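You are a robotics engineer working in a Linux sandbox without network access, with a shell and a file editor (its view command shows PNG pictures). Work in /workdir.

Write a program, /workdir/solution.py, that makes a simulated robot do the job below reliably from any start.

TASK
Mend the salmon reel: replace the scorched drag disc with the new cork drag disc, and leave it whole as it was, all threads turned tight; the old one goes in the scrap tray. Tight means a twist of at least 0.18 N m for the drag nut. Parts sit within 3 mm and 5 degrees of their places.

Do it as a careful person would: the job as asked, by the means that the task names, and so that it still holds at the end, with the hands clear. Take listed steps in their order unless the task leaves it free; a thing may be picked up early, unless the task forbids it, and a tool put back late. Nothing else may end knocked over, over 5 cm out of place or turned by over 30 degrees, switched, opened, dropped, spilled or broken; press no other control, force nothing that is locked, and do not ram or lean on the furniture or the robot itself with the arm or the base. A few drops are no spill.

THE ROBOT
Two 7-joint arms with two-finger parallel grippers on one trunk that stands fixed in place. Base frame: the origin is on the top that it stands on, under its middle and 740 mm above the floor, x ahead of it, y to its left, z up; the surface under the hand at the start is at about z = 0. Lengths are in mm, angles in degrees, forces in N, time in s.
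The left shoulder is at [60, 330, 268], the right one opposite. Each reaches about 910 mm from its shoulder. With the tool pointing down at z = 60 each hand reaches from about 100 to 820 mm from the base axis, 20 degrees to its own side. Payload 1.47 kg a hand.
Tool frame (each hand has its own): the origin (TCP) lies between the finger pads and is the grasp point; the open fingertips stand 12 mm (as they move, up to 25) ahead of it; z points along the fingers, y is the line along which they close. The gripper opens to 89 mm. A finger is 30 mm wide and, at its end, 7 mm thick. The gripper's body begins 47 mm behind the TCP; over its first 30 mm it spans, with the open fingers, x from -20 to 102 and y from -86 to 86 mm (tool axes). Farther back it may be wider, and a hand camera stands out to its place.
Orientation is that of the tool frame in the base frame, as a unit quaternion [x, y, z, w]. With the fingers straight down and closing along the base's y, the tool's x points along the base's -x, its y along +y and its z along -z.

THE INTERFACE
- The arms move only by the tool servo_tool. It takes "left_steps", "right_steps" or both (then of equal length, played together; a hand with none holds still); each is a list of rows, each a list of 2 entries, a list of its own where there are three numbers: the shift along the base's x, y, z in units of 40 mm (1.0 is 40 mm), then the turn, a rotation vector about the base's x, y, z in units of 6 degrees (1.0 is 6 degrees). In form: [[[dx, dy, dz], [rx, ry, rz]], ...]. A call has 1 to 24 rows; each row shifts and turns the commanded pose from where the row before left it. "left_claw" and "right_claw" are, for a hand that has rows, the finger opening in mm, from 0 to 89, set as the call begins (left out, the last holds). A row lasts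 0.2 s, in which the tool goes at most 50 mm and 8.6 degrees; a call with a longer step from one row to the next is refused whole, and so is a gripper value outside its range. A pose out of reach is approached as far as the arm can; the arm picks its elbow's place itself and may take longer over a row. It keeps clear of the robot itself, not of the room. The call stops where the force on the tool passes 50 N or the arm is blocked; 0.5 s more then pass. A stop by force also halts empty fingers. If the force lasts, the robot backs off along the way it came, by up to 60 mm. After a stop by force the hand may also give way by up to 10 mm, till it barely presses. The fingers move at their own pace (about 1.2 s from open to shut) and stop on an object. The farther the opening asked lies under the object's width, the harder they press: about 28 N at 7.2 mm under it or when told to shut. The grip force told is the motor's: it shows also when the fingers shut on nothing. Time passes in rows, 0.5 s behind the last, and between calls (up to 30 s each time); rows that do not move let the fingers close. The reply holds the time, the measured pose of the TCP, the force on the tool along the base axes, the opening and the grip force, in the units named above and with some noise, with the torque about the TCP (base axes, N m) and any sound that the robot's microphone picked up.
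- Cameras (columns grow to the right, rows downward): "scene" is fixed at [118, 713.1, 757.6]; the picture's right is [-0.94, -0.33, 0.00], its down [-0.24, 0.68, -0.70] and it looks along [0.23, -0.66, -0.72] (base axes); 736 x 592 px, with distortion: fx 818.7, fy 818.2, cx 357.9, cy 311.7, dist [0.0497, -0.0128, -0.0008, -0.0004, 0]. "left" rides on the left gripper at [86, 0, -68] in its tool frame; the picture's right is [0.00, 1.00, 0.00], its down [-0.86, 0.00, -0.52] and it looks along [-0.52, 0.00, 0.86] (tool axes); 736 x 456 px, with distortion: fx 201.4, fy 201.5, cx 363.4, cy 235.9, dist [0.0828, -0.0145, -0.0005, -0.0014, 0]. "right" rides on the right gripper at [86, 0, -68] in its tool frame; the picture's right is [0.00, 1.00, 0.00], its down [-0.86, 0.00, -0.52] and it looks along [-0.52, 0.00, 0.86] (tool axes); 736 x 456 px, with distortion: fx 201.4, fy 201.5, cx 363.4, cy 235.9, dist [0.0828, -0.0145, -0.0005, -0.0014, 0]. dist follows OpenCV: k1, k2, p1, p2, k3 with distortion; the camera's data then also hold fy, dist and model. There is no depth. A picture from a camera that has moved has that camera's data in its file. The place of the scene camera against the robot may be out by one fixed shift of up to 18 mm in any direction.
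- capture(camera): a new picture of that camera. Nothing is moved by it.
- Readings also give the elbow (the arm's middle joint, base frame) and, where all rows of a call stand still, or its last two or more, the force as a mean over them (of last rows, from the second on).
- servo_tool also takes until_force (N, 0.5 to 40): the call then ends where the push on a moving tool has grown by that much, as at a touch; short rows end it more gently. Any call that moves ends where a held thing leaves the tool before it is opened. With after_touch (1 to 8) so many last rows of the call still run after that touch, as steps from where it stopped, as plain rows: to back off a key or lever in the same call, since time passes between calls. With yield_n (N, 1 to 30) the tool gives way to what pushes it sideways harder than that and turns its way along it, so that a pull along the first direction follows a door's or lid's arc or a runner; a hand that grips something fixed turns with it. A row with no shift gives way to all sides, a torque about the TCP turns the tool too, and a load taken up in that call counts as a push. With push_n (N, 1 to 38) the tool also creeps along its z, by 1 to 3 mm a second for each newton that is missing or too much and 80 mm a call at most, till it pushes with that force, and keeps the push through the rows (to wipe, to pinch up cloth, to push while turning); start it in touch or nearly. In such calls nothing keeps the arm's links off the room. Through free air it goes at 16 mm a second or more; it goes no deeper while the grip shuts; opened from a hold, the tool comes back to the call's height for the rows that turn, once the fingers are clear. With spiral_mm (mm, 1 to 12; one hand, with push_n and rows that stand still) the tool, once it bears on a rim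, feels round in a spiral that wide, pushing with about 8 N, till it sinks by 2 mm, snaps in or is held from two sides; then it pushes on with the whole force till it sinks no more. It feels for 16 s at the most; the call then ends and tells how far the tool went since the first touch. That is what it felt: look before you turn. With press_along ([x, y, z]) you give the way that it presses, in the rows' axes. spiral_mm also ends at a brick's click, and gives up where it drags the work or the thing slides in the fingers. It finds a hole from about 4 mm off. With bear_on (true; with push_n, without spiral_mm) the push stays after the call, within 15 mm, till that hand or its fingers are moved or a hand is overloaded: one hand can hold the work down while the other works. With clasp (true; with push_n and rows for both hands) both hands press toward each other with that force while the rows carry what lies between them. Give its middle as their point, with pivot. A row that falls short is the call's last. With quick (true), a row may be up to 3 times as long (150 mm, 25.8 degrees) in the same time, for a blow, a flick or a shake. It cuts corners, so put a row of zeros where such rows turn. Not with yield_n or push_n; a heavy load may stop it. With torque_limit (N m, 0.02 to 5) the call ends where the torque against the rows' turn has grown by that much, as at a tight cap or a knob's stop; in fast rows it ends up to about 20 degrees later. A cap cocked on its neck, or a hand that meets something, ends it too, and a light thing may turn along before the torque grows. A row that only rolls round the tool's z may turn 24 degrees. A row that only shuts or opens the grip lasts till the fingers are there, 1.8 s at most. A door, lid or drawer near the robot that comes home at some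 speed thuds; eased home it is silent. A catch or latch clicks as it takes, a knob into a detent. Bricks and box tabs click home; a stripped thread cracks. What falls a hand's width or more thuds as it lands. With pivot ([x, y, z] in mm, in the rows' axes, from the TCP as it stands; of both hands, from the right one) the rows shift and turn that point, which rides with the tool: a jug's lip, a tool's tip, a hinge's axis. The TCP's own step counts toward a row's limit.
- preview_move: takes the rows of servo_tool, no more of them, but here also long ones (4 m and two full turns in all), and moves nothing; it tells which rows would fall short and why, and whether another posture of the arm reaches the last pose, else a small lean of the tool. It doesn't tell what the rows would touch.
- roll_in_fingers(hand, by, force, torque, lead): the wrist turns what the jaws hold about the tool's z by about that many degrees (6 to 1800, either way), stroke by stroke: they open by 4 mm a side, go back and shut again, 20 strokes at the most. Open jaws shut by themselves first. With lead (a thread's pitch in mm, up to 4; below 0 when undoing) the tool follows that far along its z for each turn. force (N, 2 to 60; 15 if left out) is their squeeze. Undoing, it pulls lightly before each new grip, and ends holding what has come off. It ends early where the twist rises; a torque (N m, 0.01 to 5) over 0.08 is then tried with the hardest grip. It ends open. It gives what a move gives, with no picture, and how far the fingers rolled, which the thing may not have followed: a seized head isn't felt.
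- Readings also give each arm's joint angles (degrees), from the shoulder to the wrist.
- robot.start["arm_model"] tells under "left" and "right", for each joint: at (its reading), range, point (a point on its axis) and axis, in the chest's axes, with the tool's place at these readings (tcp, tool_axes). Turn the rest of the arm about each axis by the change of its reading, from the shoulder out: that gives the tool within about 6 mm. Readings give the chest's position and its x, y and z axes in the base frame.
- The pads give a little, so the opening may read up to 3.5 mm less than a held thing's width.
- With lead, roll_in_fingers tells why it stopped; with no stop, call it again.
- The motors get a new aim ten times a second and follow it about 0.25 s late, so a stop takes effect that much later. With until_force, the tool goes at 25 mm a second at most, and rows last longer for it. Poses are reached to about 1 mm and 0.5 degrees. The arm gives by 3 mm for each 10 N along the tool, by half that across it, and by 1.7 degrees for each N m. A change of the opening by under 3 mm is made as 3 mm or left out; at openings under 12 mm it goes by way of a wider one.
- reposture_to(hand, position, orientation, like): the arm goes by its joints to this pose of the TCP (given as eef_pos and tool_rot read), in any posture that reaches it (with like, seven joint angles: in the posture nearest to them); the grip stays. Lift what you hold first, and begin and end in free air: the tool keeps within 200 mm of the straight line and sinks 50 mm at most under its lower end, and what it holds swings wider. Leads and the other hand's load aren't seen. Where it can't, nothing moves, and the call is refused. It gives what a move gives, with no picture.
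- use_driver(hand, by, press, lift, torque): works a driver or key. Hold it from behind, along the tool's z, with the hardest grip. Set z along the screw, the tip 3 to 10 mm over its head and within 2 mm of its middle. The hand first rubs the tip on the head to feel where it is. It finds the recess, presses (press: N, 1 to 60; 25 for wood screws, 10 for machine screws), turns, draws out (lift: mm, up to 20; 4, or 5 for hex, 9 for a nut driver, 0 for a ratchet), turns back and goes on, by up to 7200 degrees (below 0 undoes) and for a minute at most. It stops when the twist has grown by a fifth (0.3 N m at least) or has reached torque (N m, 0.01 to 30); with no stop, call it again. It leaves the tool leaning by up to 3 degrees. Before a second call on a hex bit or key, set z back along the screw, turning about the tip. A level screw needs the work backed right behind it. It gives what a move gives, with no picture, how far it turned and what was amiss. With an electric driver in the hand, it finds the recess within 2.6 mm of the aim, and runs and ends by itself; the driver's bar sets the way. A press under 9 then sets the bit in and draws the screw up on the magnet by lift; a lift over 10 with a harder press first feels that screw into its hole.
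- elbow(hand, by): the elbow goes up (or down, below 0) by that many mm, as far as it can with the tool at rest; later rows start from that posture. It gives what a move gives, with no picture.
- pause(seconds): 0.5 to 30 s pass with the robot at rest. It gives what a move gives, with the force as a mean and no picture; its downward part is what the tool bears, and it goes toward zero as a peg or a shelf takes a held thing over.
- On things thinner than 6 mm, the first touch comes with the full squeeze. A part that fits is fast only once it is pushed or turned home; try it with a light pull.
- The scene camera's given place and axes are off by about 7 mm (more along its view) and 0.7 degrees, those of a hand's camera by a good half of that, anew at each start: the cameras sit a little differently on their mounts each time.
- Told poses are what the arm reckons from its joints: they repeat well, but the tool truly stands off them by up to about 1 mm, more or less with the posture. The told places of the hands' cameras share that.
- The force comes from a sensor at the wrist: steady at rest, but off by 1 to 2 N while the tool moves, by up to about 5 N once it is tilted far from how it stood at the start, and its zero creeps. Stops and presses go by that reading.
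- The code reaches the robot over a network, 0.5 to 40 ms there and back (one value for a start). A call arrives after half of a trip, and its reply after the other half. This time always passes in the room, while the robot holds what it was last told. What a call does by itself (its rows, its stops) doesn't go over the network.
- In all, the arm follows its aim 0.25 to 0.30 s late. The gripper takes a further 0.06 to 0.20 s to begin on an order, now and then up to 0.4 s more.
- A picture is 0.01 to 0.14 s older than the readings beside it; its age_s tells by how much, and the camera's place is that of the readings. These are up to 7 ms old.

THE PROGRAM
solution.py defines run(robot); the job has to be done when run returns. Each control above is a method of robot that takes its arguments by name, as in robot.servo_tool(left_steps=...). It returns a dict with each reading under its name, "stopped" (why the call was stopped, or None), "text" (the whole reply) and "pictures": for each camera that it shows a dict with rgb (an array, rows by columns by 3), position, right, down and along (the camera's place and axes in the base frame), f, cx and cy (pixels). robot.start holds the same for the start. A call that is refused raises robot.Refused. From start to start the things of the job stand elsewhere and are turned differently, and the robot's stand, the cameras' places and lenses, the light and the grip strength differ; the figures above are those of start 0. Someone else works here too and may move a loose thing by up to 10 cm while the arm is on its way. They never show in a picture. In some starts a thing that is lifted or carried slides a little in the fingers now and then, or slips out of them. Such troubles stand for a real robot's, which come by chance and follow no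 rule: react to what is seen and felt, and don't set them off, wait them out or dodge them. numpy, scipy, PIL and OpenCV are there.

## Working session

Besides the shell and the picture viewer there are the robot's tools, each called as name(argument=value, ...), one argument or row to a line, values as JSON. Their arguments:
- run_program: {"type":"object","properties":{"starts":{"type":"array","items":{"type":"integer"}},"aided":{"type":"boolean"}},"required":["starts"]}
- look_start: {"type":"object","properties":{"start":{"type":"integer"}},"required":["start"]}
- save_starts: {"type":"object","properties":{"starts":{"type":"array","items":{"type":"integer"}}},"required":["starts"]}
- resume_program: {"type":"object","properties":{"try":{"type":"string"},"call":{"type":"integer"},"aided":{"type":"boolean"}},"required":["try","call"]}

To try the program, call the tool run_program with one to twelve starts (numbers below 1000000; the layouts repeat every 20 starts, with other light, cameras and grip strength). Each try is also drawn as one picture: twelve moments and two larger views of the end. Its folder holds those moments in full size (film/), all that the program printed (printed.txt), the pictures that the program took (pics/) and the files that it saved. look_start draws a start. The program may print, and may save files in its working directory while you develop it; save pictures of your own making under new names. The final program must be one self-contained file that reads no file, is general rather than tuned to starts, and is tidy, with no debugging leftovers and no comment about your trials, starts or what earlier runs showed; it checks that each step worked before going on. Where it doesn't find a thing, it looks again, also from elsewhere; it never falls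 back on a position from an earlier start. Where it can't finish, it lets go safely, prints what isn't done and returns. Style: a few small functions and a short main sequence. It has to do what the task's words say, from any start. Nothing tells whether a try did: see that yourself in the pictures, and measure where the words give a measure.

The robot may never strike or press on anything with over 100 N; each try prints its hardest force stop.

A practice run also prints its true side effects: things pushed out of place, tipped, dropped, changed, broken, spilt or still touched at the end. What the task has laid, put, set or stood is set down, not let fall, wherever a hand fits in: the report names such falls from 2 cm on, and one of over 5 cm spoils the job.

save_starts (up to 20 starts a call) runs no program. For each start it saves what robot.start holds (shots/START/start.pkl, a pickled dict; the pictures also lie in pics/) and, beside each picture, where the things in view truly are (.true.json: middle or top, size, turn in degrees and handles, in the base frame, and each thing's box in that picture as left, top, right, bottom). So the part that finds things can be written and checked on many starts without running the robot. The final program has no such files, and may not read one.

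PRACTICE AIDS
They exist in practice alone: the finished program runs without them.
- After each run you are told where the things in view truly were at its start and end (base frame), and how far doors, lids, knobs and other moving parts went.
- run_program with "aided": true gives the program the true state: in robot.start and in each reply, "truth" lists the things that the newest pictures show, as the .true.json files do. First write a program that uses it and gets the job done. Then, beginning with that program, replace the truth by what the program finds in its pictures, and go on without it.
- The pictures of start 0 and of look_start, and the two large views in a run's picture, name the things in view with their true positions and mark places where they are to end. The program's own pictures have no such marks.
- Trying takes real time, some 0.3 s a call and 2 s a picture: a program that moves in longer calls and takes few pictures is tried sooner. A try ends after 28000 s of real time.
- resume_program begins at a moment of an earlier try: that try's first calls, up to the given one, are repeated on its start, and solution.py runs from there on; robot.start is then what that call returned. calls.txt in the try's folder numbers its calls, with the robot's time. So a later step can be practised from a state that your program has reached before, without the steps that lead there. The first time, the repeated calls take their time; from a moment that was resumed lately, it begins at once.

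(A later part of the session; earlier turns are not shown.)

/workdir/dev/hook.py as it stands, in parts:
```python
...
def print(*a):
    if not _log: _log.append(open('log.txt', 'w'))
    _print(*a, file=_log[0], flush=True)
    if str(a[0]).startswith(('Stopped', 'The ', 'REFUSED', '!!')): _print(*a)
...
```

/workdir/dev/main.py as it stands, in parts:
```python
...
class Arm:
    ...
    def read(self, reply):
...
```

run_program(
  starts=[1,2,3,5,6,8,9,10,11,14,15,16],
  aided=true,
)

```text
start 1: the program ran to its end; ended at 707 s after 458 calls; force stops 0; side effects: none; picture: runs/035_start1/film.png
truly, at the start (base frame, mm): cork drag disc middle [180.0, 285.0, 18.0], turned -66.0 degrees; reel spool middle [260.0, 100.0, 64.0], turned -90.0 degrees; thrust collar middle [260.0, 100.0, 84.0], turned -90.0 degrees; drag nut middle [260.0, 100.0, 101.0], turned -90.0 degrees; reel scrap top [330.0, -210.0, 4.0], turned -90.0 degrees; reel leaflet middle [538.0, 12.0, 133.0], turned -102.0 degrees; disc rest middle [180.0, 285.0, 7.0], turned -66.0 degrees; scrap tray middle [330.0, -210.0, 11.0], turned -90.0 degrees
truly, at the end (base frame, mm): cork drag disc middle [260.0, 100.0, 37.0], turned -134.0 degrees; reel spool middle [260.0, 100.0, 65.0], turned -91.0 degrees; thrust collar middle [260.0, 100.0, 84.0], turned -90.0 degrees; drag nut middle [260.0, 100.0, 101.0], turned 24.0 degrees; scorched drag disc middle [331.0, -210.0, 9.0], turned -93.0 degrees; reel scrap top [330.0, -210.0, 4.0], turned -90.0 degrees; disc rest middle [180.0, 284.0, 7.0], turned -66.0 degrees; reel leaflet middle [538.0, 12.0, 133.0], turned -102.0 degrees; scrap tray middle [330.0, -210.0, 11.0], turned -90.0 degrees
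The cling [(48, None), (54, 37.0)] 10
The reel is mended.

start 2: the program ran to its end; ended at 240 s after 177 calls; force stops 0; side effects: none; picture: runs/035_start2/film.png
truly, at the start (base frame, mm): cork drag disc middle [187.0, 292.0, 18.0], turned -107.0 degrees; reel spool middle [210.0, 50.0, 64.0], turned -90.0 degrees; thrust collar middle [210.0, 50.0, 84.0], turned -90.0 degrees; drag nut middle [210.0, 50.0, 101.0], turned -90.0 degrees; reel scrap top [280.0, -260.0, 4.0], turned -90.0 degrees; reel leaflet middle [487.0, 59.0, 133.0], turned -90.0 degrees; disc rest middle [187.0, 292.0, 7.0], turned -107.0 degrees; scrap tray middle [280.0, -260.0, 11.0], turned -90.0 degrees
truly, at the end (base frame, mm): cork drag disc middle [187.0, 292.0, 18.0], turned -107.0 degrees; reel spool middle [210.0, 50.0, 65.0], turned -90.0 degrees; thrust collar middle [210.0, 50.0, 85.0], turned -90.0 degrees; drag nut middle [100.0, -151.0, 12.0], turned 115.0 degrees; reel scrap top [280.0, -260.0, 4.0], turned -90.0 degrees; scrap tray middle [280.0, -260.0, 11.0], turned -90.0 degrees; disc rest middle [187.0, 292.0, 7.0], turned -107.0 degrees; reel leaflet middle [487.0, 59.0, 133.0], turned -90.0 degrees
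Stopped: the right hand does not get to [ 245. -269.   65.]. Not done: take off the drag nut; take off the thrust collar; take off the spool; put the scorched disc in the tray; fit the cork disc; put back the spool; put back the thrust collar; screw the drag nut tight.

start 3: the program ran to its end; ended at 766 s after 474 calls; force stops 0; side effects: none; picture: runs/035_start3/film.png
truly, at the start (base frame, mm): cork drag disc middle [114.0, 107.0, 18.0], turned -89.0 degrees; reel spool middle [260.0, 0.0, 64.0], turned -90.0 degrees; thrust collar middle [260.0, 0.0, 84.0], turned -90.0 degrees; drag nut middle [260.0, 0.0, 101.0], turned -90.0 degrees; reel scrap top [330.0, -310.0, 4.0], turned -90.0 degrees; scrap tray middle [330.0, -310.0, 11.0], turned -90.0 degrees; reel leaflet middle [582.0, -9.0, 133.0], turned -78.0 degrees
truly, at the end (base frame, mm): cork drag disc middle [260.0, 0.0, 37.0], turned -135.0 degrees; reel spool middle [260.0, 0.0, 65.0], turned -90.0 degrees; thrust collar middle [260.0, 0.0, 84.0], turned -90.0 degrees; drag nut middle [260.0, 0.0, 101.0], turned 18.0 degrees; scorched drag disc middle [331.0, -310.0, 9.0], turned -87.0 degrees; reel scrap top [330.0, -310.0, 4.0], turned -90.0 degrees; disc rest middle [114.0, 107.0, 7.0], turned -89.0 degrees; reel leaflet middle [582.0, -9.0, 133.0], turned -78.0 degrees; scrap tray middle [330.0, -310.0, 11.0], turned -90.0 degrees
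The spool has slipped out of the fingers.
The cling [(78, None), (84, 37.0)] 15
The reel is mended.

start 5: the program ran to its end; ended at 723 s after 462 calls; force stops 0; side effects: none; picture: runs/035_start5/film.png
truly, at the start (base frame, mm): cork drag disc middle [97.0, 211.0, 18.0], turned -59.0 degrees; reel spool middle [210.0, 50.0, 64.0], turned -90.0 degrees; thrust collar middle [210.0, 50.0, 84.0], turned -90.0 degrees; drag nut middle [210.0, 50.0, 101.0], turned -90.0 degrees; reel scrap top [280.0, -260.0, 4.0], turned -90.0 degrees; reel leaflet middle [520.0, 152.0, 133.0], turned -95.0 degrees; scrap tray middle [280.0, -260.0, 11.0], turned -90.0 degrees; disc rest middle [97.0, 211.0, 7.0], turned -59.0 degrees
truly, at the end (base frame, mm): cork drag disc middle [210.0, 50.0, 37.0], turned -77.0 degrees; reel spool middle [210.0, 50.0, 65.0], turned -90.0 degrees; thrust collar middle [210.0, 50.0, 84.0], turned -90.0 degrees; drag nut middle [210.0, 50.0, 101.0], turned 27.0 degrees; scorched drag disc middle [281.0, -261.0, 9.0], turned -86.0 degrees; reel scrap top [280.0, -260.0, 4.0], turned -90.0 degrees; disc rest middle [97.0, 211.0, 7.0], turned -59.0 degrees; reel leaflet middle [520.0, 152.0, 133.0], turned -95.0 degrees; scrap tray middle [280.0, -260.0, 11.0], turned -90.0 degrees
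The cling [(54, None), (60, 37.0)] 11
The reel is mended.

start 6: the program ran to its end; ended at 237 s after 178 calls; force stops 0; side effects: none; picture: runs/035_start6/film.png
truly, at the start (base frame, mm): cork drag disc middle [193.0, 204.0, 18.0], turned -87.0 degrees; reel spool middle [160.0, 50.0, 64.0], turned -90.0 degrees; thrust collar middle [160.0, 50.0, 84.0], turned -90.0 degrees; drag nut middle [160.0, 50.0, 101.0], turned -90.0 degrees; reel scrap top [230.0, -260.0, 4.0], turned -90.0 degrees; reel leaflet middle [485.0, -56.0, 133.0], turned -99.0 degrees; disc rest middle [193.0, 204.0, 7.0], turned -87.0 degrees; scrap tray middle [230.0, -260.0, 11.0], turned -90.0 degrees
truly, at the end (base frame, mm): cork drag disc middle [193.0, 204.0, 18.0], turned -87.0 degrees; reel spool middle [160.0, 50.0, 65.0], turned -90.0 degrees; thrust collar middle [160.0, 50.0, 85.0], turned -90.0 degrees; drag nut middle [220.0, -116.0, 12.0], turned -94.0 degrees; reel scrap top [230.0, -260.0, 4.0], turned -90.0 degrees; scrap tray middle [230.0, -260.0, 11.0], turned -90.0 degrees; reel leaflet middle [485.0, -56.0, 133.0], turned -99.0 degrees; disc rest middle [193.0, 204.0, 7.0], turned -87.0 degrees
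Stopped: the right hand does not get to [ 252. -298.   65.]. Not done: take off the drag nut; take off the thrust collar; take off the spool; put the scorched disc in the tray; fit the cork disc; put back the spool; put back the thrust collar; screw the drag nut tight.

start 8: the program ran to its end; ended at 944 s after 536 calls; force stops 0; side effects: none; picture: runs/035_start8/film.png
truly, at the start (base frame, mm): cork drag disc middle [231.0, 158.0, 18.0], turned -78.0 degrees; reel spool middle [210.0, -50.0, 64.0], turned -90.0 degrees; thrust collar middle [210.0, -50.0, 84.0], turned -90.0 degrees; drag nut middle [210.0, -50.0, 101.0], turned -90.0 degrees; reel scrap top [280.0, -360.0, 4.0], turned -90.0 degrees; reel leaflet middle [477.0, 56.0, 133.0], turned -81.0 degrees; disc rest middle [231.0, 158.0, 7.0], turned -78.0 degrees; scrap tray middle [280.0, -360.0, 11.0], turned -90.0 degrees
truly, at the end (base frame, mm): cork drag disc middle [210.0, -50.0, 36.0], turned -74.0 degrees; reel spool middle [210.0, -50.0, 64.0], turned -90.0 degrees; thrust collar middle [210.0, -50.0, 84.0], turned -90.0 degrees; drag nut middle [210.0, -50.0, 101.0], turned 4.0 degrees; scorched drag disc middle [281.0, -360.0, 9.0], turned -83.0 degrees; reel scrap top [280.0, -360.0, 4.0], turned -90.0 degrees; disc rest middle [231.0, 158.0, 7.0], turned -78.0 degrees; reel leaflet middle [477.0, 56.0, 133.0], turned -81.0 degrees; scrap tray middle [280.0, -360.0, 11.0], turned -90.0 degrees
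The cling [(228, None), (234, None)] 40
The reel is mended.

start 9: the program ran to its end; ended at 600 s after 383 calls; force stops 0; side effects: none; picture: runs/035_start9/film.png
truly, at the start (base frame, mm): cork drag disc middle [190.0, 267.0, 18.0], turned -60.0 degrees; reel spool middle [260.0, 0.0, 64.0], turned -90.0 degrees; thrust collar middle [260.0, 0.0, 84.0], turned -90.0 degrees; drag nut middle [260.0, 0.0, 101.0], turned -90.0 degrees; reel scrap top [330.0, -310.0, 4.0], turned -90.0 degrees; reel leaflet middle [541.0, 2.0, 133.0], turned -83.0 degrees; disc rest middle [190.0, 267.0, 7.0], turned -60.0 degrees; scrap tray middle [330.0, -310.0, 11.0], turned -90.0 degrees
truly, at the end (base frame, mm): cork drag disc middle [260.0, 0.0, 37.0], turned -126.0 degrees; reel spool middle [260.0, 0.0, 65.0], turned -90.0 degrees; thrust collar middle [231.0, -251.0, 5.0], turned -63.0 degrees; drag nut middle [207.0, -152.0, 12.0], turned 34.0 degrees; scorched drag disc middle [330.0, -314.0, 9.0], turned -92.0 degrees; reel scrap top [330.0, -310.0, 4.0], turned -90.0 degrees; scrap tray middle [330.0, -310.0, 11.0], turned -90.0 degrees; disc rest middle [190.0, 267.0, 7.0], turned -60.0 degrees; reel leaflet middle [541.0, 2.0, 133.0], turned -83.0 degrees
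The cling [(102, None), (108, 37.0)] 19
The thrust collar has slipped out of the fingers.
Stopped: the right hand does not get to [ 236. -243.  209.]. Not done: put back the thrust collar; screw the drag nut tight.

start 10: the program ran to its end; ended at 791 s after 454 calls; force stops 0; side effects: none; picture: runs/035_start10/film.png
truly, at the start (base frame, mm): cork drag disc middle [215.0, 408.0, 18.0], turned -114.0 degrees; reel spool middle [160.0, 150.0, 64.0], turned -90.0 degrees; thrust collar middle [160.0, 150.0, 84.0], turned -90.0 degrees; drag nut middle [160.0, 150.0, 101.0], turned -90.0 degrees; reel scrap top [230.0, -160.0, 4.0], turned -90.0 degrees; reel leaflet middle [479.0, 127.0, 133.0], turned -80.0 degrees; disc rest middle [215.0, 408.0, 7.0], turned -114.0 degrees; scrap tray middle [230.0, -160.0, 11.0], turned -90.0 degrees
truly, at the end (base frame, mm): cork drag disc middle [160.0, 150.0, 37.0], turned 129.0 degrees; reel spool middle [160.0, 150.0, 65.0], turned -91.0 degrees; thrust collar middle [160.0, 150.0, 85.0], turned -91.0 degrees; drag nut middle [179.0, 122.0, 83.0], turned 68.0 degrees; scorched drag disc middle [230.0, -160.0, 9.0], turned -98.0 degrees; reel scrap top [230.0, -160.0, 4.0], turned -90.0 degrees; reel leaflet middle [479.0, 127.0, 133.0], turned -80.0 degrees; disc rest middle [215.0, 408.0, 7.0], turned -114.0 degrees; scrap tray middle [230.0, -160.0, 11.0], turned -90.0 degrees
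The cling [(228, None), (234, None)] 40
Stopped: the right hand does not get to [160. 151. 144.]. Not done: screw the drag nut tight.
The right hand is not clear: Trouble('the right hand does not get to [163. 129. 260.]')

start 11: the program ran to its end; ended at 780 s after 504 calls; force stops 0; side effects: none; picture: runs/035_start11/film.png
truly, at the start (base frame, mm): cork drag disc middle [235.0, 441.0, 18.0], turned -104.0 degrees; reel spool middle [160.0, 150.0, 64.0], turned -90.0 degrees; thrust collar middle [160.0, 150.0, 84.0], turned -90.0 degrees; drag nut middle [160.0, 150.0, 101.0], turned -90.0 degrees; reel scrap top [230.0, -160.0, 4.0], turned -90.0 degrees; reel leaflet middle [399.0, 216.0, 133.0], turned -89.0 degrees; scrap tray middle [230.0, -160.0, 11.0], turned -90.0 degrees; disc rest middle [235.0, 441.0, 7.0], turned -104.0 degrees
truly, at the end (base frame, mm): cork drag disc middle [160.0, 150.0, 37.0], turned -105.0 degrees; reel spool middle [160.0, 150.0, 65.0], turned -89.0 degrees; thrust collar middle [160.0, 150.0, 84.0], turned -90.0 degrees; drag nut middle [160.0, 150.0, 101.0], turned 25.0 degrees; scorched drag disc middle [230.0, -160.0, 9.0], turned -84.0 degrees; reel scrap top [230.0, -160.0, 4.0], turned -90.0 degrees; reel leaflet middle [399.0, 216.0, 133.0], turned -89.0 degrees; disc rest middle [235.0, 441.0, 7.0], turned -104.0 degrees; scrap tray middle [230.0, -160.0, 11.0], turned -90.0 degrees
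The cling [(66, None), (72, 37.0)] 13
The spool has slipped out of the fingers.
The reel is mended.

start 14: the program ran to its end; ended at 826 s after 497 calls; force stops 0; side effects: none; picture: runs/035_start14/film.png
truly, at the start (base frame, mm): cork drag disc middle [134.0, 201.0, 18.0], turned -86.0 degrees; reel spool middle [160.0, 50.0, 64.0], turned -90.0 degrees; thrust collar middle [160.0, 50.0, 84.0], turned -90.0 degrees; drag nut middle [160.0, 50.0, 101.0], turned -90.0 degrees; reel scrap top [230.0, -260.0, 4.0], turned -90.0 degrees; reel leaflet middle [450.0, 134.0, 133.0], turned -110.0 degrees; disc rest middle [134.0, 201.0, 7.0], turned -86.0 degrees; scrap tray middle [230.0, -260.0, 11.0], turned -90.0 degrees
truly, at the end (base frame, mm): cork drag disc middle [160.0, 50.0, 37.0], turned -113.0 degrees; reel spool middle [160.0, 50.0, 65.0], turned -90.0 degrees; thrust collar middle [160.0, 50.0, 84.0], turned -91.0 degrees; drag nut middle [160.0, 50.0, 101.0], turned 27.0 degrees; scorched drag disc middle [231.0, -261.0, 9.0], turned -91.0 degrees; reel scrap top [230.0, -260.0, 4.0], turned -90.0 degrees; disc rest middle [134.0, 201.0, 7.0], turned -86.0 degrees; reel leaflet middle [450.0, 134.0, 133.0], turned -110.0 degrees; scrap tray middle [230.0, -260.0, 11.0], turned -90.0 degrees
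The cling [(72, None), (78, 37.0)] 14
The reel is mended.

start 15: the program ran to its end; ended at 902 s after 516 calls; force stops 0; side effects: none; picture: runs/035_start15/film.png
truly, at the start (base frame, mm): cork drag disc middle [256.0, 280.0, 18.0], turned -113.0 degrees; reel spool middle [260.0, 0.0, 64.0], turned -90.0 degrees; thrust collar middle [260.0, 0.0, 84.0], turned -90.0 degrees; drag nut middle [260.0, 0.0, 101.0], turned -90.0 degrees; reel scrap top [330.0, -310.0, 4.0], turned -90.0 degrees; reel leaflet middle [545.0, -125.0, 133.0], turned -97.0 degrees; disc rest middle [256.0, 280.0, 7.0], turned -113.0 degrees; scrap tray middle [330.0, -310.0, 11.0], turned -90.0 degrees
truly, at the end (base frame, mm): cork drag disc middle [260.0, 0.0, 37.0], turned -111.0 degrees; reel spool middle [260.0, 0.0, 65.0], turned -90.0 degrees; drag nut middle [260.0, 0.0, 101.0], turned 27.0 degrees; scorched drag disc middle [331.0, -311.0, 9.0], turned -90.0 degrees; reel scrap top [330.0, -310.0, 4.0], turned -90.0 degrees; reel leaflet middle [545.0, -125.0, 133.0], turned -97.0 degrees; disc rest middle [256.0, 280.0, 7.0], turned -113.0 degrees; scrap tray middle [330.0, -310.0, 11.0], turned -90.0 degrees
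The cling [(228, None), (234, None)] 40
The reel is mended.

start 16: the program ran to its end; ended at 946 s after 518 calls; force stops 0; side effects: none; picture: runs/035_start16/film.png
truly, at the start (base frame, mm): cork drag disc middle [216.0, 323.0, 18.0], turned -99.0 degrees; reel spool middle [210.0, 50.0, 64.0], turned -90.0 degrees; thrust collar middle [210.0, 50.0, 84.0], turned -90.0 degrees; drag nut middle [210.0, 50.0, 101.0], turned -90.0 degrees; reel scrap top [280.0, -260.0, 4.0], turned -90.0 degrees; reel leaflet middle [528.0, -38.0, 133.0], turned -86.0 degrees; disc rest middle [216.0, 323.0, 7.0], turned -99.0 degrees; scrap tray middle [280.0, -260.0, 11.0], turned -90.0 degrees
truly, at the end (base frame, mm): cork drag disc middle [210.0, 50.0, 37.0], turned 167.0 degrees; reel spool middle [210.0, 50.0, 65.0], turned -90.0 degrees; drag nut middle [210.0, 50.0, 101.0], turned 15.0 degrees; scorched drag disc middle [281.0, -262.0, 9.0], turned -89.0 degrees; reel scrap top [280.0, -260.0, 4.0], turned -90.0 degrees; reel leaflet middle [528.0, -38.0, 133.0], turned -86.0 degrees; disc rest middle [216.0, 322.0, 7.0], turned -99.0 degrees; scrap tray middle [280.0, -260.0, 11.0], turned -90.0 degrees
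The cling [(228, None), (234, None)] 40
The reel is mended.
```

```bash
cd /workdir/runs; for s in 2 6; do echo "### $s"; tail -19 035_start$s/log.txt | cut -c1-210; done; echo "### 9"; tail -32 035_start9/log.txt | cut -c1-210;
```

```text
### 2
164   220 r _carry2/carry/feel                 [209.8  50.  139.8] e[93.5 -0.2] f[ 0.   0.1 -0.5] t0.01 w35.7 j[36, -5, 32, 138, 4, 47, -28] 
165   220 r carry/follow/move                  [194.3 -18.1 140. ] e[93.6 -0.2] f[ 0.1 -0.1 -0.6] t0.0 w35.7 j[39, -20, 28, 151, 13, 48, -37] 
166   222 r carry/follow/move                  [177.9 -91.1  65.4] e[93.1 -0.1] f[-0.1  0.1 -0.5] t0.01 w35.7 j[42, -23, 26, 169, 18, 34, -42] 
167   223 r carry/follow/move                  [ 162.3 -160.6   65.5] e[89.8  0. ] f[ 0.   0.2 -0.9] t0.01 w35.7 j[46, -45, 21, 181, 22, 44, -44] 
168   224 r carry/follow/lift_elbow            [ 162.3 -160.    66. ] e[89.9 -0. ] f[ 0.1  0.1 -0.4] t0.01 w35.7 j[46, -45, 21, 181, 22, 44, -44] 
      > right hand out of reach, approached as far as the arm can: row 1
169 PIC _put2/put_aside/_carry2 HELD drag nut off [-0.1 -0.7  0.4] tilt 0 w 35.7
      TRUTH drag nut [ 162. -160.   48.] yaw 24.0 tilt 0
170   229 r put_aside/set_down/feel            [ 162.5 -159.5   62.6] e[89.9  0. ] f[ 0.1  0.2 -0.4] t0.0 w35.7 j[45, -44, 24, 181, 24, 43, -46] 
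171   230 r _carry2/carry/feel                 [ 162.5 -159.8   64.4] e[89.9  0. ] f[-0.1  0.  -0.7] t0.01 w35.7 j[45, -45, 24, 181, 24, 44, -46] 
172   231 r carry/follow/move                  [ 163.1 -160.6   64.9] e[89.8 -0. ] f[ 0.   0.1 -0.4] t0.01 w35.7 j[44, -45, 24, 181, 24, 44, -46] 
      > right hand out of reach, approached as far as the arm can: row 1 (row 1: the arm would meet the robot's body; short by 33.0 mm and 0.0 degrees)
173   231 r carry/follow/move                  [ 163.1 -160.5   65. ] e[89.8 -0. ] f[ 0.   0.1 -0.4] t0.01 w35.7 j[44, -45, 24, 181, 24, 44, -46] 
      > right hand out of reach, approached as far as the arm can: row 1 (row 1: the arm would meet the robot's body; short by 34.0 mm and 0.0 degrees)
Stopped: the right hand does not get to [ 245. -269.   65.]. Not done: take off the drag nut; take off the thrust collar; take off the spool; put the scorched disc in the tray; fit the cork disc; put back the s
174   237 r withdraw/feel                      [ 163.1 -160.5   63.9] e[89.8 -0. ] f[ 0.   0.2 -0.4] t0.01 w35.7 j[44, -45, 24, 181, 24, 43, -46] 
175   238 r withdraw/feel                      [ 163.1 -160.5   63.9] e[89.8 -0. ] f[ 0.1  0.4 -0.4] t0.01 w35.7 j[44, -45, 24, 181, 24, 43, -46] 
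176   239 r withdraw/let_go/grip               [ 163.1 -160.5   63.9] e[89.8 -0. ] f[ 0.   0.2 -0.3] t0.01 w47.9 j[44, -45, 24, 181, 24, 43, -46] 
177   240 r withdraw/rise/move                 [ 163.1 -161.2  259.7] e[89.8 -0.1] f[ 0.   0.5 -0.6] t0.0 w47.9 j[38, -62, 13, 155, 12, 86, -46] 
### 6
164   216 r unscrew/regrip_nut/lift_elbow      [159.5  50.9 127.8] e[-74.7  -0.1] f[0.5 0.3 0.2] t0.0 w50.1 j[28, -9, 48, 141, 9, 45, 143] 
      > right hand out of reach, approached as far as the arm can: row 1
165   216 r unscrew/regrip_nut/move            [159.3  50.8 125.6] e[-74.6   0. ] f[0.7 0.  0.4] t0.01 w50.1 j[27, -8, 48, 141, 9, 44, 143] 
166   218 r regrip_nut/close_on/grip           [159.3  50.8 125.7] e[-74.6   0. ] f[ 0.7 -0.2  0.9] t0.04 w35.3 j[28, -8, 48, 141, 9, 45, 143] 
167   220 r pick_up/take_from_spindle/unscrew  [160.1  50.2 133.4] e[100.4  -0.1] f[ 0.9 -0.3 -0.2] t0.0 w35.3 j[43, -8, 32, 141, 6, 46, -30] 
168   222 r take_from_spindle/unscrew/feel     [159.6  50.5 140. ] e[100.1  -0.1] f[ 0.4 -0.3 -0.2] t0.01 w35.3 j[43, -9, 32, 141, 6, 47, -30] 
169   222 r _carry2/carry/feel                 [159.7  50.4 140.7] e[100.2  -0.1] f[ 0.6 -0.4 -0.1] t0.01 w35.3 j[43, -9, 32, 141, 6, 47, -30] 
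170   223 r carry/follow/move                  [172.  -17.7 139.4] e[108.   -0.3] f[ 0.6 -0.4  0.2] t0.0 w35.3 j[45, -22, 25, 152, 12, 48, -47] 
171   225 r carry/follow/move                  [186.4 -89.9  68.1] e[114.    0.3] f[0.4 0.  0. ] t0.01 w35.3 j[45, -22, 20, 168, 13, 34, -61] 
172   226 r carry/follow/move                  [ 206.  -193.    64.5] e[114.5  -0.1] f[ 0.6  0.  -0.1] t0.0 w35.3 j[33, -43, 16, 181, 17, 42, -82] 
173   227 r carry/follow/move                  [ 209.5 -199.8   65.5] e[113.8  -0.1] f[ 0.3 -0.1  0.1] t0.0 w35.3 j[27, -45, 24, 181, 25, 44, -88] 
      > right hand out of reach, approached as far as the arm can: row 1 (row 1: the arm would meet the robot's body; short by 31.0 mm and 3.0 degrees)
174   228 r carry/follow/move                  [ 209.4 -199.7   65.5] e[113.8  -0.1] f[0.6 0.2 0.1] t0.0 w35.3 j[27, -45, 24, 181, 24, 44, -88] 
      > right hand out of reach, approached as far as the arm can: row 1 (row 1: the arm would meet the robot's body; short by 36.0 mm and 4.0 degrees)
Stopped: the right hand does not get to [ 252. -298.   65.]. Not done: take off the drag nut; take off the thrust collar; take off the spool; put the scorched disc in the tray; fit the cork disc; put back the s
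175   233 r withdraw/feel                      [ 209.4 -199.7   65.5] e[113.8  -0.1] f[ 0.5  0.  -0.1] t0.0 w35.3 j[27, -45, 24, 181, 24, 44, -88] 
176   234 r withdraw/feel                      [ 209.4 -199.7   65.5] e[113.8  -0.1] f[0.5 0.1 0.1] t0.0 w35.3 j[27, -45, 24, 181, 24, 44, -88] 
177   235 r withdraw/let_go/grip               [ 209.4 -199.7   65.4] e[113.8  -0.1] f[0.6 0.3 0.2] t0.0 w47.6 j[27, -45, 24, 181, 24, 44, -88] 
178   237 r withdraw/rise/move                 [ 208.9 -199.3  259. ] e[113.8  -0.1] f[ 0.5 -0.1  0. ] t0.0 w47.6 j[20, -62, 13, 155, 12, 86, -88] 
### 9
358   570 r pick_up/take/feel                  [ 232.9 -427.2   25.3] e[89.7 -0.3] f[ 0.2 -0.1 -0.2] t0.0 w37.7 j[-7, -30, -38, 181, -39, 30, -96] 
359   571 r pick_up/take/move                  [ 233.2 -427.2   26.9] e[89.7 -0.2] f[ 0.2 -0.1 -0.2] t0.01 w37.7 j[-8, -31, -38, 181, -39, 30, -96] 
360   572 r take/close_on/grip                 [ 233.2 -427.2   26.8] e[89.7 -0.2] f[ 0.1 -0.1 -0.4] t0.0 w8.7 j[-8, -31, -38, 181, -39, 30, -96] 
361   573 r pick_up/take/grip                  [ 233.2 -427.2   26.8] e[89.7 -0.2] f[ 0.1 -0.2 -0.4] t0.0 w38.0 j[-8, -31, -38, 181, -39, 30, -96] 
362   575 r travel/rise/move                   [ 233.6 -426.7  208.8] e[89.7 -0.2] f[ 0.3 -0.3 -0.5] t0.0 w38.0 j[-2, -64, -22, 162, -20, 81, -98] 
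363   576 r travel/follow/move                 [ 233.3 -427.5  208.8] e[90.2 -0.3] f[ 0.  -0.2 -0.6] t0.0 w38.0 j[-2, -64, -22, 162, -20, 81, -98] 
364   577 r travel/follow/lift_elbow           [ 232.9 -427.1  208.5] e[90.2 -0.2] f[ 0.3 -0.5 -0.5] t0.0 w38.0 j[-14, -62, -12, 163, -11, 78, -108] 
      > right hand out of reach, approached as far as the arm can: row 1
365   577 r locate/travel/move                 [ 232.7 -426.9  209.9] e[90.2  0.5] f[ 0.4 -0.3 -0.2] t-0.01 w38.0 j[-14, -62, -12, 163, -11, 78, -107] 
366   579 r new/locate/grip                    [ 232.7 -426.9  209.9] e[90.2  0.5] f[ 0.5 -0.5 -0.3] t0.01 w69.9 j[-14, -62, -12, 163, -11, 78, -107] 
367   580 r new/locate/look                    [ 232.7 -426.9  209.9] e[90.2  0.5] f[ 0.5 -0.3 -0.4] t-0.01 w69.9 j[-14, -62, -12, 163, -11, 78, -107] 
368 PIC new/locate/look
      TRUTH thrust collar [ 219. -349.    5.] yaw -103.0 tilt 0
369   582 r locate/travel/follow               [ 233.3 -427.   209.2] e[-29.9   0.2] f[ 0.2 -0.4 -0.5] t0.0 w69.9 j[-47, -62, 15, 163, 13, 79, -13] 
370   583 r travel/follow/move                 [ 224.1 -351.   210.3] e[-6.6 12.8] f[ 0.3 -0.5 -0.5] t-0.01 w69.9 j[-34, -58, 20, 158, 14, 90, -19] 
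371   584 r travel/follow/lift_elbow           [ 224.1 -351.2  210.3] e[-6.9 12.7] f[ 0.5 -0.1 -0.4] t0.0 w69.9 j[-19, -54, 9, 159, 6, 88, -8] 
      > right hand out of reach, approached as far as the arm can: row 1
372   585 r locate/travel/move                 [ 224.2 -351.    98.5] e[-7.4 13. ] f[ 0.1 -0.5 -0.1] t-0.01 w69.9 j[-17, -45, 12, 174, 9, 64, -7] 
373   586 r new/locate/grip                    [ 224.4 -351.    98.6] e[-7.4 12.9] f[ 0.1 -0.4 -0.1] t-0.01 w69.9 j[-17, -45, 12, 174, 9, 64, -7] 
374   587 r new/locate/look                    [ 224.4 -351.1   98.6] e[-7.4 12.9] f[ 0.2 -0.6 -0.1] t-0.01 w69.9 j[-17, -45, 12, 174, 9, 64, -7] 
375 PIC new/locate/look
   == locate ('thrust collar', np.True_, array([ 220.1, -349.5,    0. ]))
376   588 r pick_up/take/move                  [ 225.8 -349.9   59.4] e[-7.4 12.6] f[ 0.5 -0.4 -0.1] t-0.01 w38.0 j[-17, -36, 13, 177, 10, 52, -6] 
377   591 r pick_up/take/feel                  [ 225.9 -349.9   28.1] e[-7.4 12.8] f[ 0.5 -0.4 -0.1] t0.0 w38.0 j[-17, -26, 14, 178, 10, 40, -6] 
378   592 r pick_up/take/move                  [ 226.1 -350.    29.4] e[-7.4 12.6] f[ 0.1 -0.5  0.1] t-0.01 w38.0 j[-17, -26, 14, 178, 10, 41, -6] 
379   593 r take/close_on/grip                 [ 226.1 -350.    29.4] e[-7.4 12.6] f[ 0.  -0.5  0.3] t0.0 w22.0 j[-17, -26, 14, 178, 10, 41, -6] 
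380   596 r _carry2/carry/feel                 [ 225.3 -350.2   65.7] e[-7.4 12.6] f[ 0.3 -0.1 -0.6] t0.0 w22.0 j[-16, -38, 13, 176, 10, 54, -6] 
381   598 r carry/follow/move                  [ 236.5 -243.4   65.9] e[35.3 12.9] f[ 0.5 -0.4 -0.2] t-0.02 w9.9 j[8, -30, 24, 171, 13, 50, -17] the held thing left the tool; the comman
The thrust collar has slipped out of the fingers.
382   598 r travel/rise/move                   [ 236.4 -243.5   98. ] e[35.2 12.8] f[ 0.6  0.1 -0.5] t-0.02 w9.9 j[9, -37, 22, 169, 12, 59, -18] the held thing left the tool; the comman
Stopped: the right hand does not get to [ 236. -243.  209.]. Not done: put back the thrust collar; screw the drag nut tight.
383   600 r withdraw/rise/move                 [ 236.5 -243.2  260.4] e[35.2 12.8] f[ 0.5 -0.1  0. ] t-0.02 w9.9 j[8, -48, 14, 147, 7, 92, -19] 
```

```bash
cd /workdir/runs; echo "### 10"; grep -A200 "locate ('drag nut" 035_start10/log.txt | cut -c1-210 | head -60
```

```text
### 10
   == locate ('drag nut', np.True_, array([ 249.7, -380.3,    0. ]))
438   767 r pick_up/take/move                  [ 249.6 -380.7   61.7] e[90.2 -0.2] f[-0.1  0.5  1.2] t-0.01 w51.9 j[3, -46, -30, 181, -30, 45, -86] 
439   770 r pick_up/take/feel                  [ 249.8 -380.6   29.9] e[90.2 -0.1] f[0.2 0.4 0.9] t-0.01 w51.9 j[10, -34, -43, 181, -44, 34, -79] 
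440   771 r pick_up/take/move                  [ 249.5 -380.3   32.6] e[90.2 -0.1] f[0.  0.3 0.9] t-0.02 w51.9 j[10, -36, -43, 181, -44, 35, -79] 
441   772 r take/close_on/grip                 [ 249.5 -380.3   32.7] e[90.2 -0.1] f[-0.1  0.5  1. ] t-0.01 w34.8 j[10, -36, -43, 181, -44, 35, -79] 
442   774 r _carry2/carry/feel                 [ 249.4 -380.3   69.1] e[90.2 -0.1] f[-0.1  0.6  0.7] t-0.02 w34.8 j[9, -51, -38, 180, -38, 51, -81] 
443   776 r carry/follow/move                  [ 247.3 -274.6   68.1] e[105.8  -0.1] f[0.4 0.3 0.9] t-0.02 w34.8 j[40, -51, -38, 180, -38, 51, -66] 
444   776 r carry/follow/lift_elbow            [ 247.2 -274.5   68.1] e[106.3  -0.1] f[0.  0.7 0.9] t-0.01 w34.8 j[37, -49, -33, 181, -33, 49, -69] 
      > right hand out of reach, approached as far as the arm can: row 1
445   778 r carry/follow/move                  [ 211.7 -162.9   68.5] e[119.6  -0.1] f[0.2 0.  0.8] t-0.01 w34.8 j[64, -36, -23, 176, -21, 39, -58] 
446   779 r carry/follow/lift_elbow            [ 212.2 -162.4   68.9] e[119.6  -0.1] f[-0.3  0.5  0.6] t-0.02 w34.8 j[52, -34, -7, 176, -6, 37, -68] 
      > right hand out of reach, approached as far as the arm can: row 1
447   781 r carry/follow/move                  [184.9   5.7  68.4] e[116.7   0.1] f[0.2 0.7 0.6] t-0.01 w34.8 j[64, -4, 6, 151, 1, 32, -48] 
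448   783 r carry/follow/move                  [171.6  82.1 143.1] e[110.   -0.1] f[-0.1  0.5  0.7] t-0.02 w34.8 j[65, -2, 10, 134, 0, 48, -35] 
449   784 r carry/follow/move                  [162.8 127.7 144.2] e[105.7  -0.1] f[-0.4  0.6  0.9] t-0.02 w34.8 j[66, 6, 11, 124, -1, 50, -27] 
      > right hand out of reach, approached as far as the arm can: row 2 (row 2: the arm would meet the other arm; short by 23.0 mm and 2.0 degrees)
450   785 r carry/follow/move                  [162.6 129.1 143.8] e[105.7  -0. ] f[-0.2  0.4  0.9] t-0.02 w34.8 j[66, 6, 11, 124, -1, 50, -27] 
      > right hand out of reach, approached as far as the arm can: row 1 (row 1: the arm would meet the other arm; short by 22.0 mm and 2.0 degrees)
Stopped: the right hand does not get to [160. 151. 144.]. Not done: screw the drag nut tight.
451   788 r withdraw/feel                      [163.  129.1 119.6] e[105.7  -0. ] f[-0.2  0.3  0.9] t-0.02 w34.8 j[66, 9, 11, 126, -2, 46, -27] the force on the tool changed by as much
452   789 r withdraw/let_go/grip               [163.  129.1 119.6] e[105.7  -0. ] f[-0.2  0.4  1.2] t-0.01 w47.7 j[66, 9, 11, 126, -2, 46, -27] 
453   790 r withdraw/rise/move                 [162.6 129.3 143.8] e[105.7  -0.1] f[-0.2  0.8  1.2] t-0.02 w47.7 j[66, 6, 12, 124, -1, 50, -27] 
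      > right hand out of reach, approached as far as the arm can: row 1 (row 1: the arm would meet the other arm; short by 12.0 mm and 0.0 degrees)
454   791 r withdraw/rise/move                 [162.6 129.2 143.4] e[105.7  -0. ] f[0.  0.6 0.8] t-0.01 w47.7 j[66, 6, 12, 124, -1, 50, -27] 
      > right hand out of reach, approached as far as the arm can: row 1 (row 1: the arm would meet the other arm; short by 39.0 mm and 0.0 degrees)
The right hand is not clear: Trouble('the right hand does not get to [163. 129. 260.]')
```

```bash
cd /workdir/runs; cat > ../dev/jl.py <<'E'
import re,sys,glob,numpy as np
for f in sorted(sum((glob.glob(f'/workdir/runs/{p}/log.txt') for p in sys.argv[1:]),[])):
    out=[]; L=open(f).read().split('\n')
    for i,l in enumerate(L):
        m=re.match(r'\s*(\d+)\s+\d+ (\w) (\S+)\s+\[(.*?)\] e\[(.*?)\].* j\[(.*?)\]',l)
        if not m: continue
        p=np.array(m[4].split(),float); j=np.array(m[6].split(','),int); e=np.array(m[5].split(),float)
        r=np.hypot(p[0]-60,p[1]-(330 if m[2]=='l' else -330))
        short='short by' in L[i+1]
        if j[3]>=180 or short: out.append(f"   {m[1]} {m[2]} {m[3][-26:]:26s} r{r:.0f} z{p[2]:.0f} e{e.round()} j{j[:4]} {L[i+1][-60:] if short else ''}")
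    print(f[14:-8],len(out)); 
    for o in out[::max(1,len(out)//3)]: print(o)
E
python3 ../dev/jl.py '030_*' '035_*'; for s in 10 11; do grep " l " 035_start$s/log.txt | grep -B1 -A0 "stand_by/travel/move" | cut -c1-150; done;  grep " l " 035_start11/log.txt | grep -A9 "close_on" | cut -c1-150
```

```text
030_start0 1
   185 r carry/follow/lift_elbow    r194 z64 e[90.  0.] j[ 19 -49 -36 181] 
030_start11 2
   309 r new/locate/move            r379 z167 e[-158.    0.] j[-24 -72  70 135] ould meet the robot's body; short by 2.0 mm and 3.0 degrees)
   310 r new/locate/move            r379 z168 e[-158.    0.] j[-23 -72  70 135] ould meet the robot's body; short by 5.0 mm and 7.0 degrees)
030_start13 0
030_start15 10
   191 r carry/follow/lift_elbow    r193 z63 e[90.  0.] j[ -4 -52 -42 181] 
   285 l pick_up/take/move          r204 z33 e[-90.  -0.] j[ 32 -31 -30 181] 
   339 r new/locate/move            r191 z99 e[90.  0.] j[-17 -56 -17 180] 
   348 r carry/follow/lift_elbow    r195 z64 e[105.   0.] j[ 37 -48 -36 181] 
030_start4 1
   320 r pick_up/take/move          r201 z82 e[90.  0.] j[ 37 -47   6 180] 
030_start7 0
035_start1 0
035_start10 11
   438 r pick_up/take/move          r196 z62 e[90. -0.] j[  3 -46 -30 181] 
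   441 r take/close_on/grip         r196 z33 e[90. -0.] j[ 10 -36 -43 181] 
   444 r carry/follow/lift_elbow    r195 z68 e[106.  -0.] j[ 37 -49 -33 181] 
   453 r withdraw/rise/move         r471 z144 e[106.  -0.] j[ 66   6  12 124]  would meet the other arm; short by 12.0 mm and 0.0 degrees)
035_start11 15
   171 r carry/follow/lift_elbow    r195 z64 e[105.  -0.] j[ 38 -48 -36 180] 
   289 l take/close_on/grip         r207 z33 e[-90.   0.] j[-19 -30 -23 181] 
   295 l carry/follow/lift_elbow    r195 z92 e[-93.   0.] j[ 38 -52 -11 180] 
035_start14 36
   171 r carry/follow/lift_elbow    r197 z65 e[115.  -0.] j[ 61 -47 -31 180] 
   269 r carry/follow/lift_elbow    r173 z85 e[90.  0.] j[ 41 -73 -47 181] 
   367 r _carry2/carry/feel         r194 z63 e[180.   0.] j[-22 -55 -50 180] 
035_start15 15
   190 r carry/follow/lift_elbow    r195 z62 e[104.   0.] j[ 35 -48 -35 181] 
   338 l pick_up/take/feel          r203 z29 e[-90.   0.] j[ 31 -29 -29 181] 
   400 r pick_up/take/feel          r199 z26 e[90.  0.] j[ -7 -30 -38 181] 
035_start16 18
   170 r carry/follow/lift_elbow    r209 z64 e[90. -0.] j[ 56 -39   8 180] 
   194 r put_aside/set_down/feel    r197 z26 e[90. -0.] j[  4 -33 -44 181] 
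   402 r _carry2/carry/feel         r196 z62 e[90. -0.] j[  4 -49 -40 180] 
035_start2 9
   167 r carry/follow/move          r198 z66 e[90.  0.] j[ 46 -45  21 181] 
   171 r _carry2/carry/feel         r199 z64 e[90.  0.] j[ 45 -45  24 181] 
   174 r withdraw/feel              r198 z64 e[90. -0.] j[ 44 -45  24 181] 
035_start3 8
   188 r carry/follow/lift_elbow    r195 z62 e[104.  -0.] j[ 38 -49 -40 181] 
   355 r pick_up/take/move          r197 z56 e[90. -0.] j[ -9 -44 -33 181] 
   357 r pick_up/take/move          r198 z27 e[90. -0.] j[ -5 -33 -43 181] 
   359 r _carry2/carry/feel         r198 z63 e[90. -0.] j[ -5 -48 -38 180] 
035_start5 9
   171 r put_aside/set_down/feel    r211 z29 e[90.  0.] j[ 56 -25   9 180] 
   189 r carry/follow/lift_elbow    r195 z61 e[106.   0.] j[ 43 -46 -32 181] 
   370 r pick_up/take/feel          r210 z30 e[90.  0.] j[ 72 -26 -17 180] 
035_start6 6
   172 r carry/follow/move          r200 z64 e[114.  -0.] j[ 33 -43  16 181] 
   174 r carry/follow/move          r198 z66 e[114.  -0.] j[ 27 -45  24 181] uld meet the robot's body; short by 36.0 mm and 4.0 degrees)
   176 r withdraw/feel              r198 z66 e[114.  -0.] j[ 27 -45  24 181] 
035_start8 22
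   167 r carry/follow/move          r199 z67 e[18.  0.] j[ 52 -44 -14 181] 
   195 r carry/follow/move          r201 z63 e[98.  0.] j[ 41 -42 -20 181] 
   443 r pick_up/take/feel          r199 z31 e[180.   0.] j[-28 -33 -39 181] 
   451 r carry/follow/move          r195 z68 e[15.  0.] j[ 69 -51 -40 180] 
035_start9 8
   190 r carry/follow/lift_elbow    r197 z61 e[90. -0.] j[-12 -45 -30 181] 
   193 r set_down/let_go/grip       r198 z26 e[90. -0.] j[ -5 -32 -44 181] 
   358 r pick_up/take/feel          r198 z25 e[90. -0.] j[ -7 -30 -38 181] 
   360 r take/close_on/grip         r199 z27 e[90. -0.] j[ -8 -31 -38 181] 
 46    55 l travel/follow/lift_elbow           [319.6 419.6 370. ] e[ 0.  -0.1] f[-0.7 -0.1  0.3] t0.0 w88.8 j[6, -41, -16, 127, -10, 93, -6] 
 47    56 l stand_by/travel/move               [320.3 420.4 370.1] e[ 0.  -0.2] f[-0.5  0.   0.3] t0.0 w88.8 j[6, -41, -16, 127, -10, 93, -6] 
--
366   662 l travel/follow/lift_elbow           [319.5 419.9 370.4] e[-0.2 -0.1] f[-0.6 -0.1  0.8] t0.0 w58.5 j[-17, -39, -1, 127, -1, 92, -18] 
367   663 l stand_by/travel/move               [319.4 420.  370.6] e[-0.2 -0.1] f[-0.4  0.   0.7] t0.0 w58.5 j[-17, -39, -1, 127, -1, 92, -18] 
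 46    53 l travel/follow/lift_elbow           [320.  419.7 370.5] e[0.2 0.5] f[ 0.2 -0.2 -0.1] t-0.01 w88.7 j[6, -40, -15, 126, -10, 93, -6] 
 47    54 l stand_by/travel/move               [319.8 419.6 370.2] e[ 0.2 -0.3] f[ 0.  -0.1 -0.1] t-0.01 w88.7 j[6, -41, -15, 127, -10, 93, -6] 
--
310   464 l travel/follow/move                 [320.2 420.4 370.9] e[-0.2  0.1] f[ 0.2 -0.3 -0.2] t-0.01 w57.7 j[7, -41, -16, 126, -11, 93, -6] 
311   464 l stand_by/travel/move               [319.7 419.2 370. ] e[-0.3  0.3] f[ 0.3 -0.6 -0.5] t-0.01 w57.7 j[8, -41, -16, 126, -11, 93, -6] 
289   434 l take/close_on/grip                 [234.7 440.5  33.1] e[-89.8   0.3] f[ 0.3 -0.4 -0.3] t-0.01 w44.3 j[-19, -30, -23, 181, -25, 28, -107] 
290   436 l _carry2/carry/feel                 [234.3 440.3  56.3] e[-89.8   0.4] f[ 0.4 -0.3 -1.1] t0.0 w44.3 j[-19, -39, -22, 180, -23, 38, -108] 
291   437 l carry/follow/move                  [254.8 333.7  55.4] e[-86.8   0.2] f[ 0.3 -0.3 -1. ] t-0.01 w44.3 j[24, -47, -41, 181, -41, 46, -62] 
292   438 l carry/follow/lift_elbow            [254.8 333.9  55.5] e[-86.8   0.2] f[ 0.1 -0.3 -0.8] t-0.01 w44.3 j[23, -47, -40, 181, -41, 46, -63] 
293   439 l carry/follow/move                  [248.  278.   56.6] e[-89.8   0.4] f[ 0.2 -0.3 -0.7] t-0.01 w44.3 j[39, -46, -38, 181, -39, 46, -50] 
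294   440 l carry/follow/move                  [227.8 229.9  92.9] e[-93.3   0.4] f[ 0.3 -0.3 -0.8] t-0.01 w44.3 j[50, -55, -28, 179, -28, 56, -43] 
295   441 l carry/follow/lift_elbow            [227.7 230.1  92.5] e[-93.2   0.4] f[ 0.2  0.  -0.7] t-0.01 w44.3 j[38, -52, -11, 180, -11, 52, -54] 
296   442 l carry/follow/move                  [202.  197.4 128.7] e[-94.6   0.2] f[ 0.5 -0.2 -1. ] t-0.01 w44.3 j[47, -58, -5, 176, -5, 62, -48] 
297   443 l carry/follow/move                  [159.5 149.  131.1] e[-90.2   0.2] f[ 0.4 -0.4 -0.9] t-0.01 w44.3 j[57, -53, 5, 174, 5, 60, -33] 
299   444 l new/slide_on/move                  [160.8 149.9 129.3] e[-90.    0.2] f[ 0.3 -0.5 -0.6] t0.0 w44.3 j[56, -53, 5, 174, 5, 59, -33] 
```

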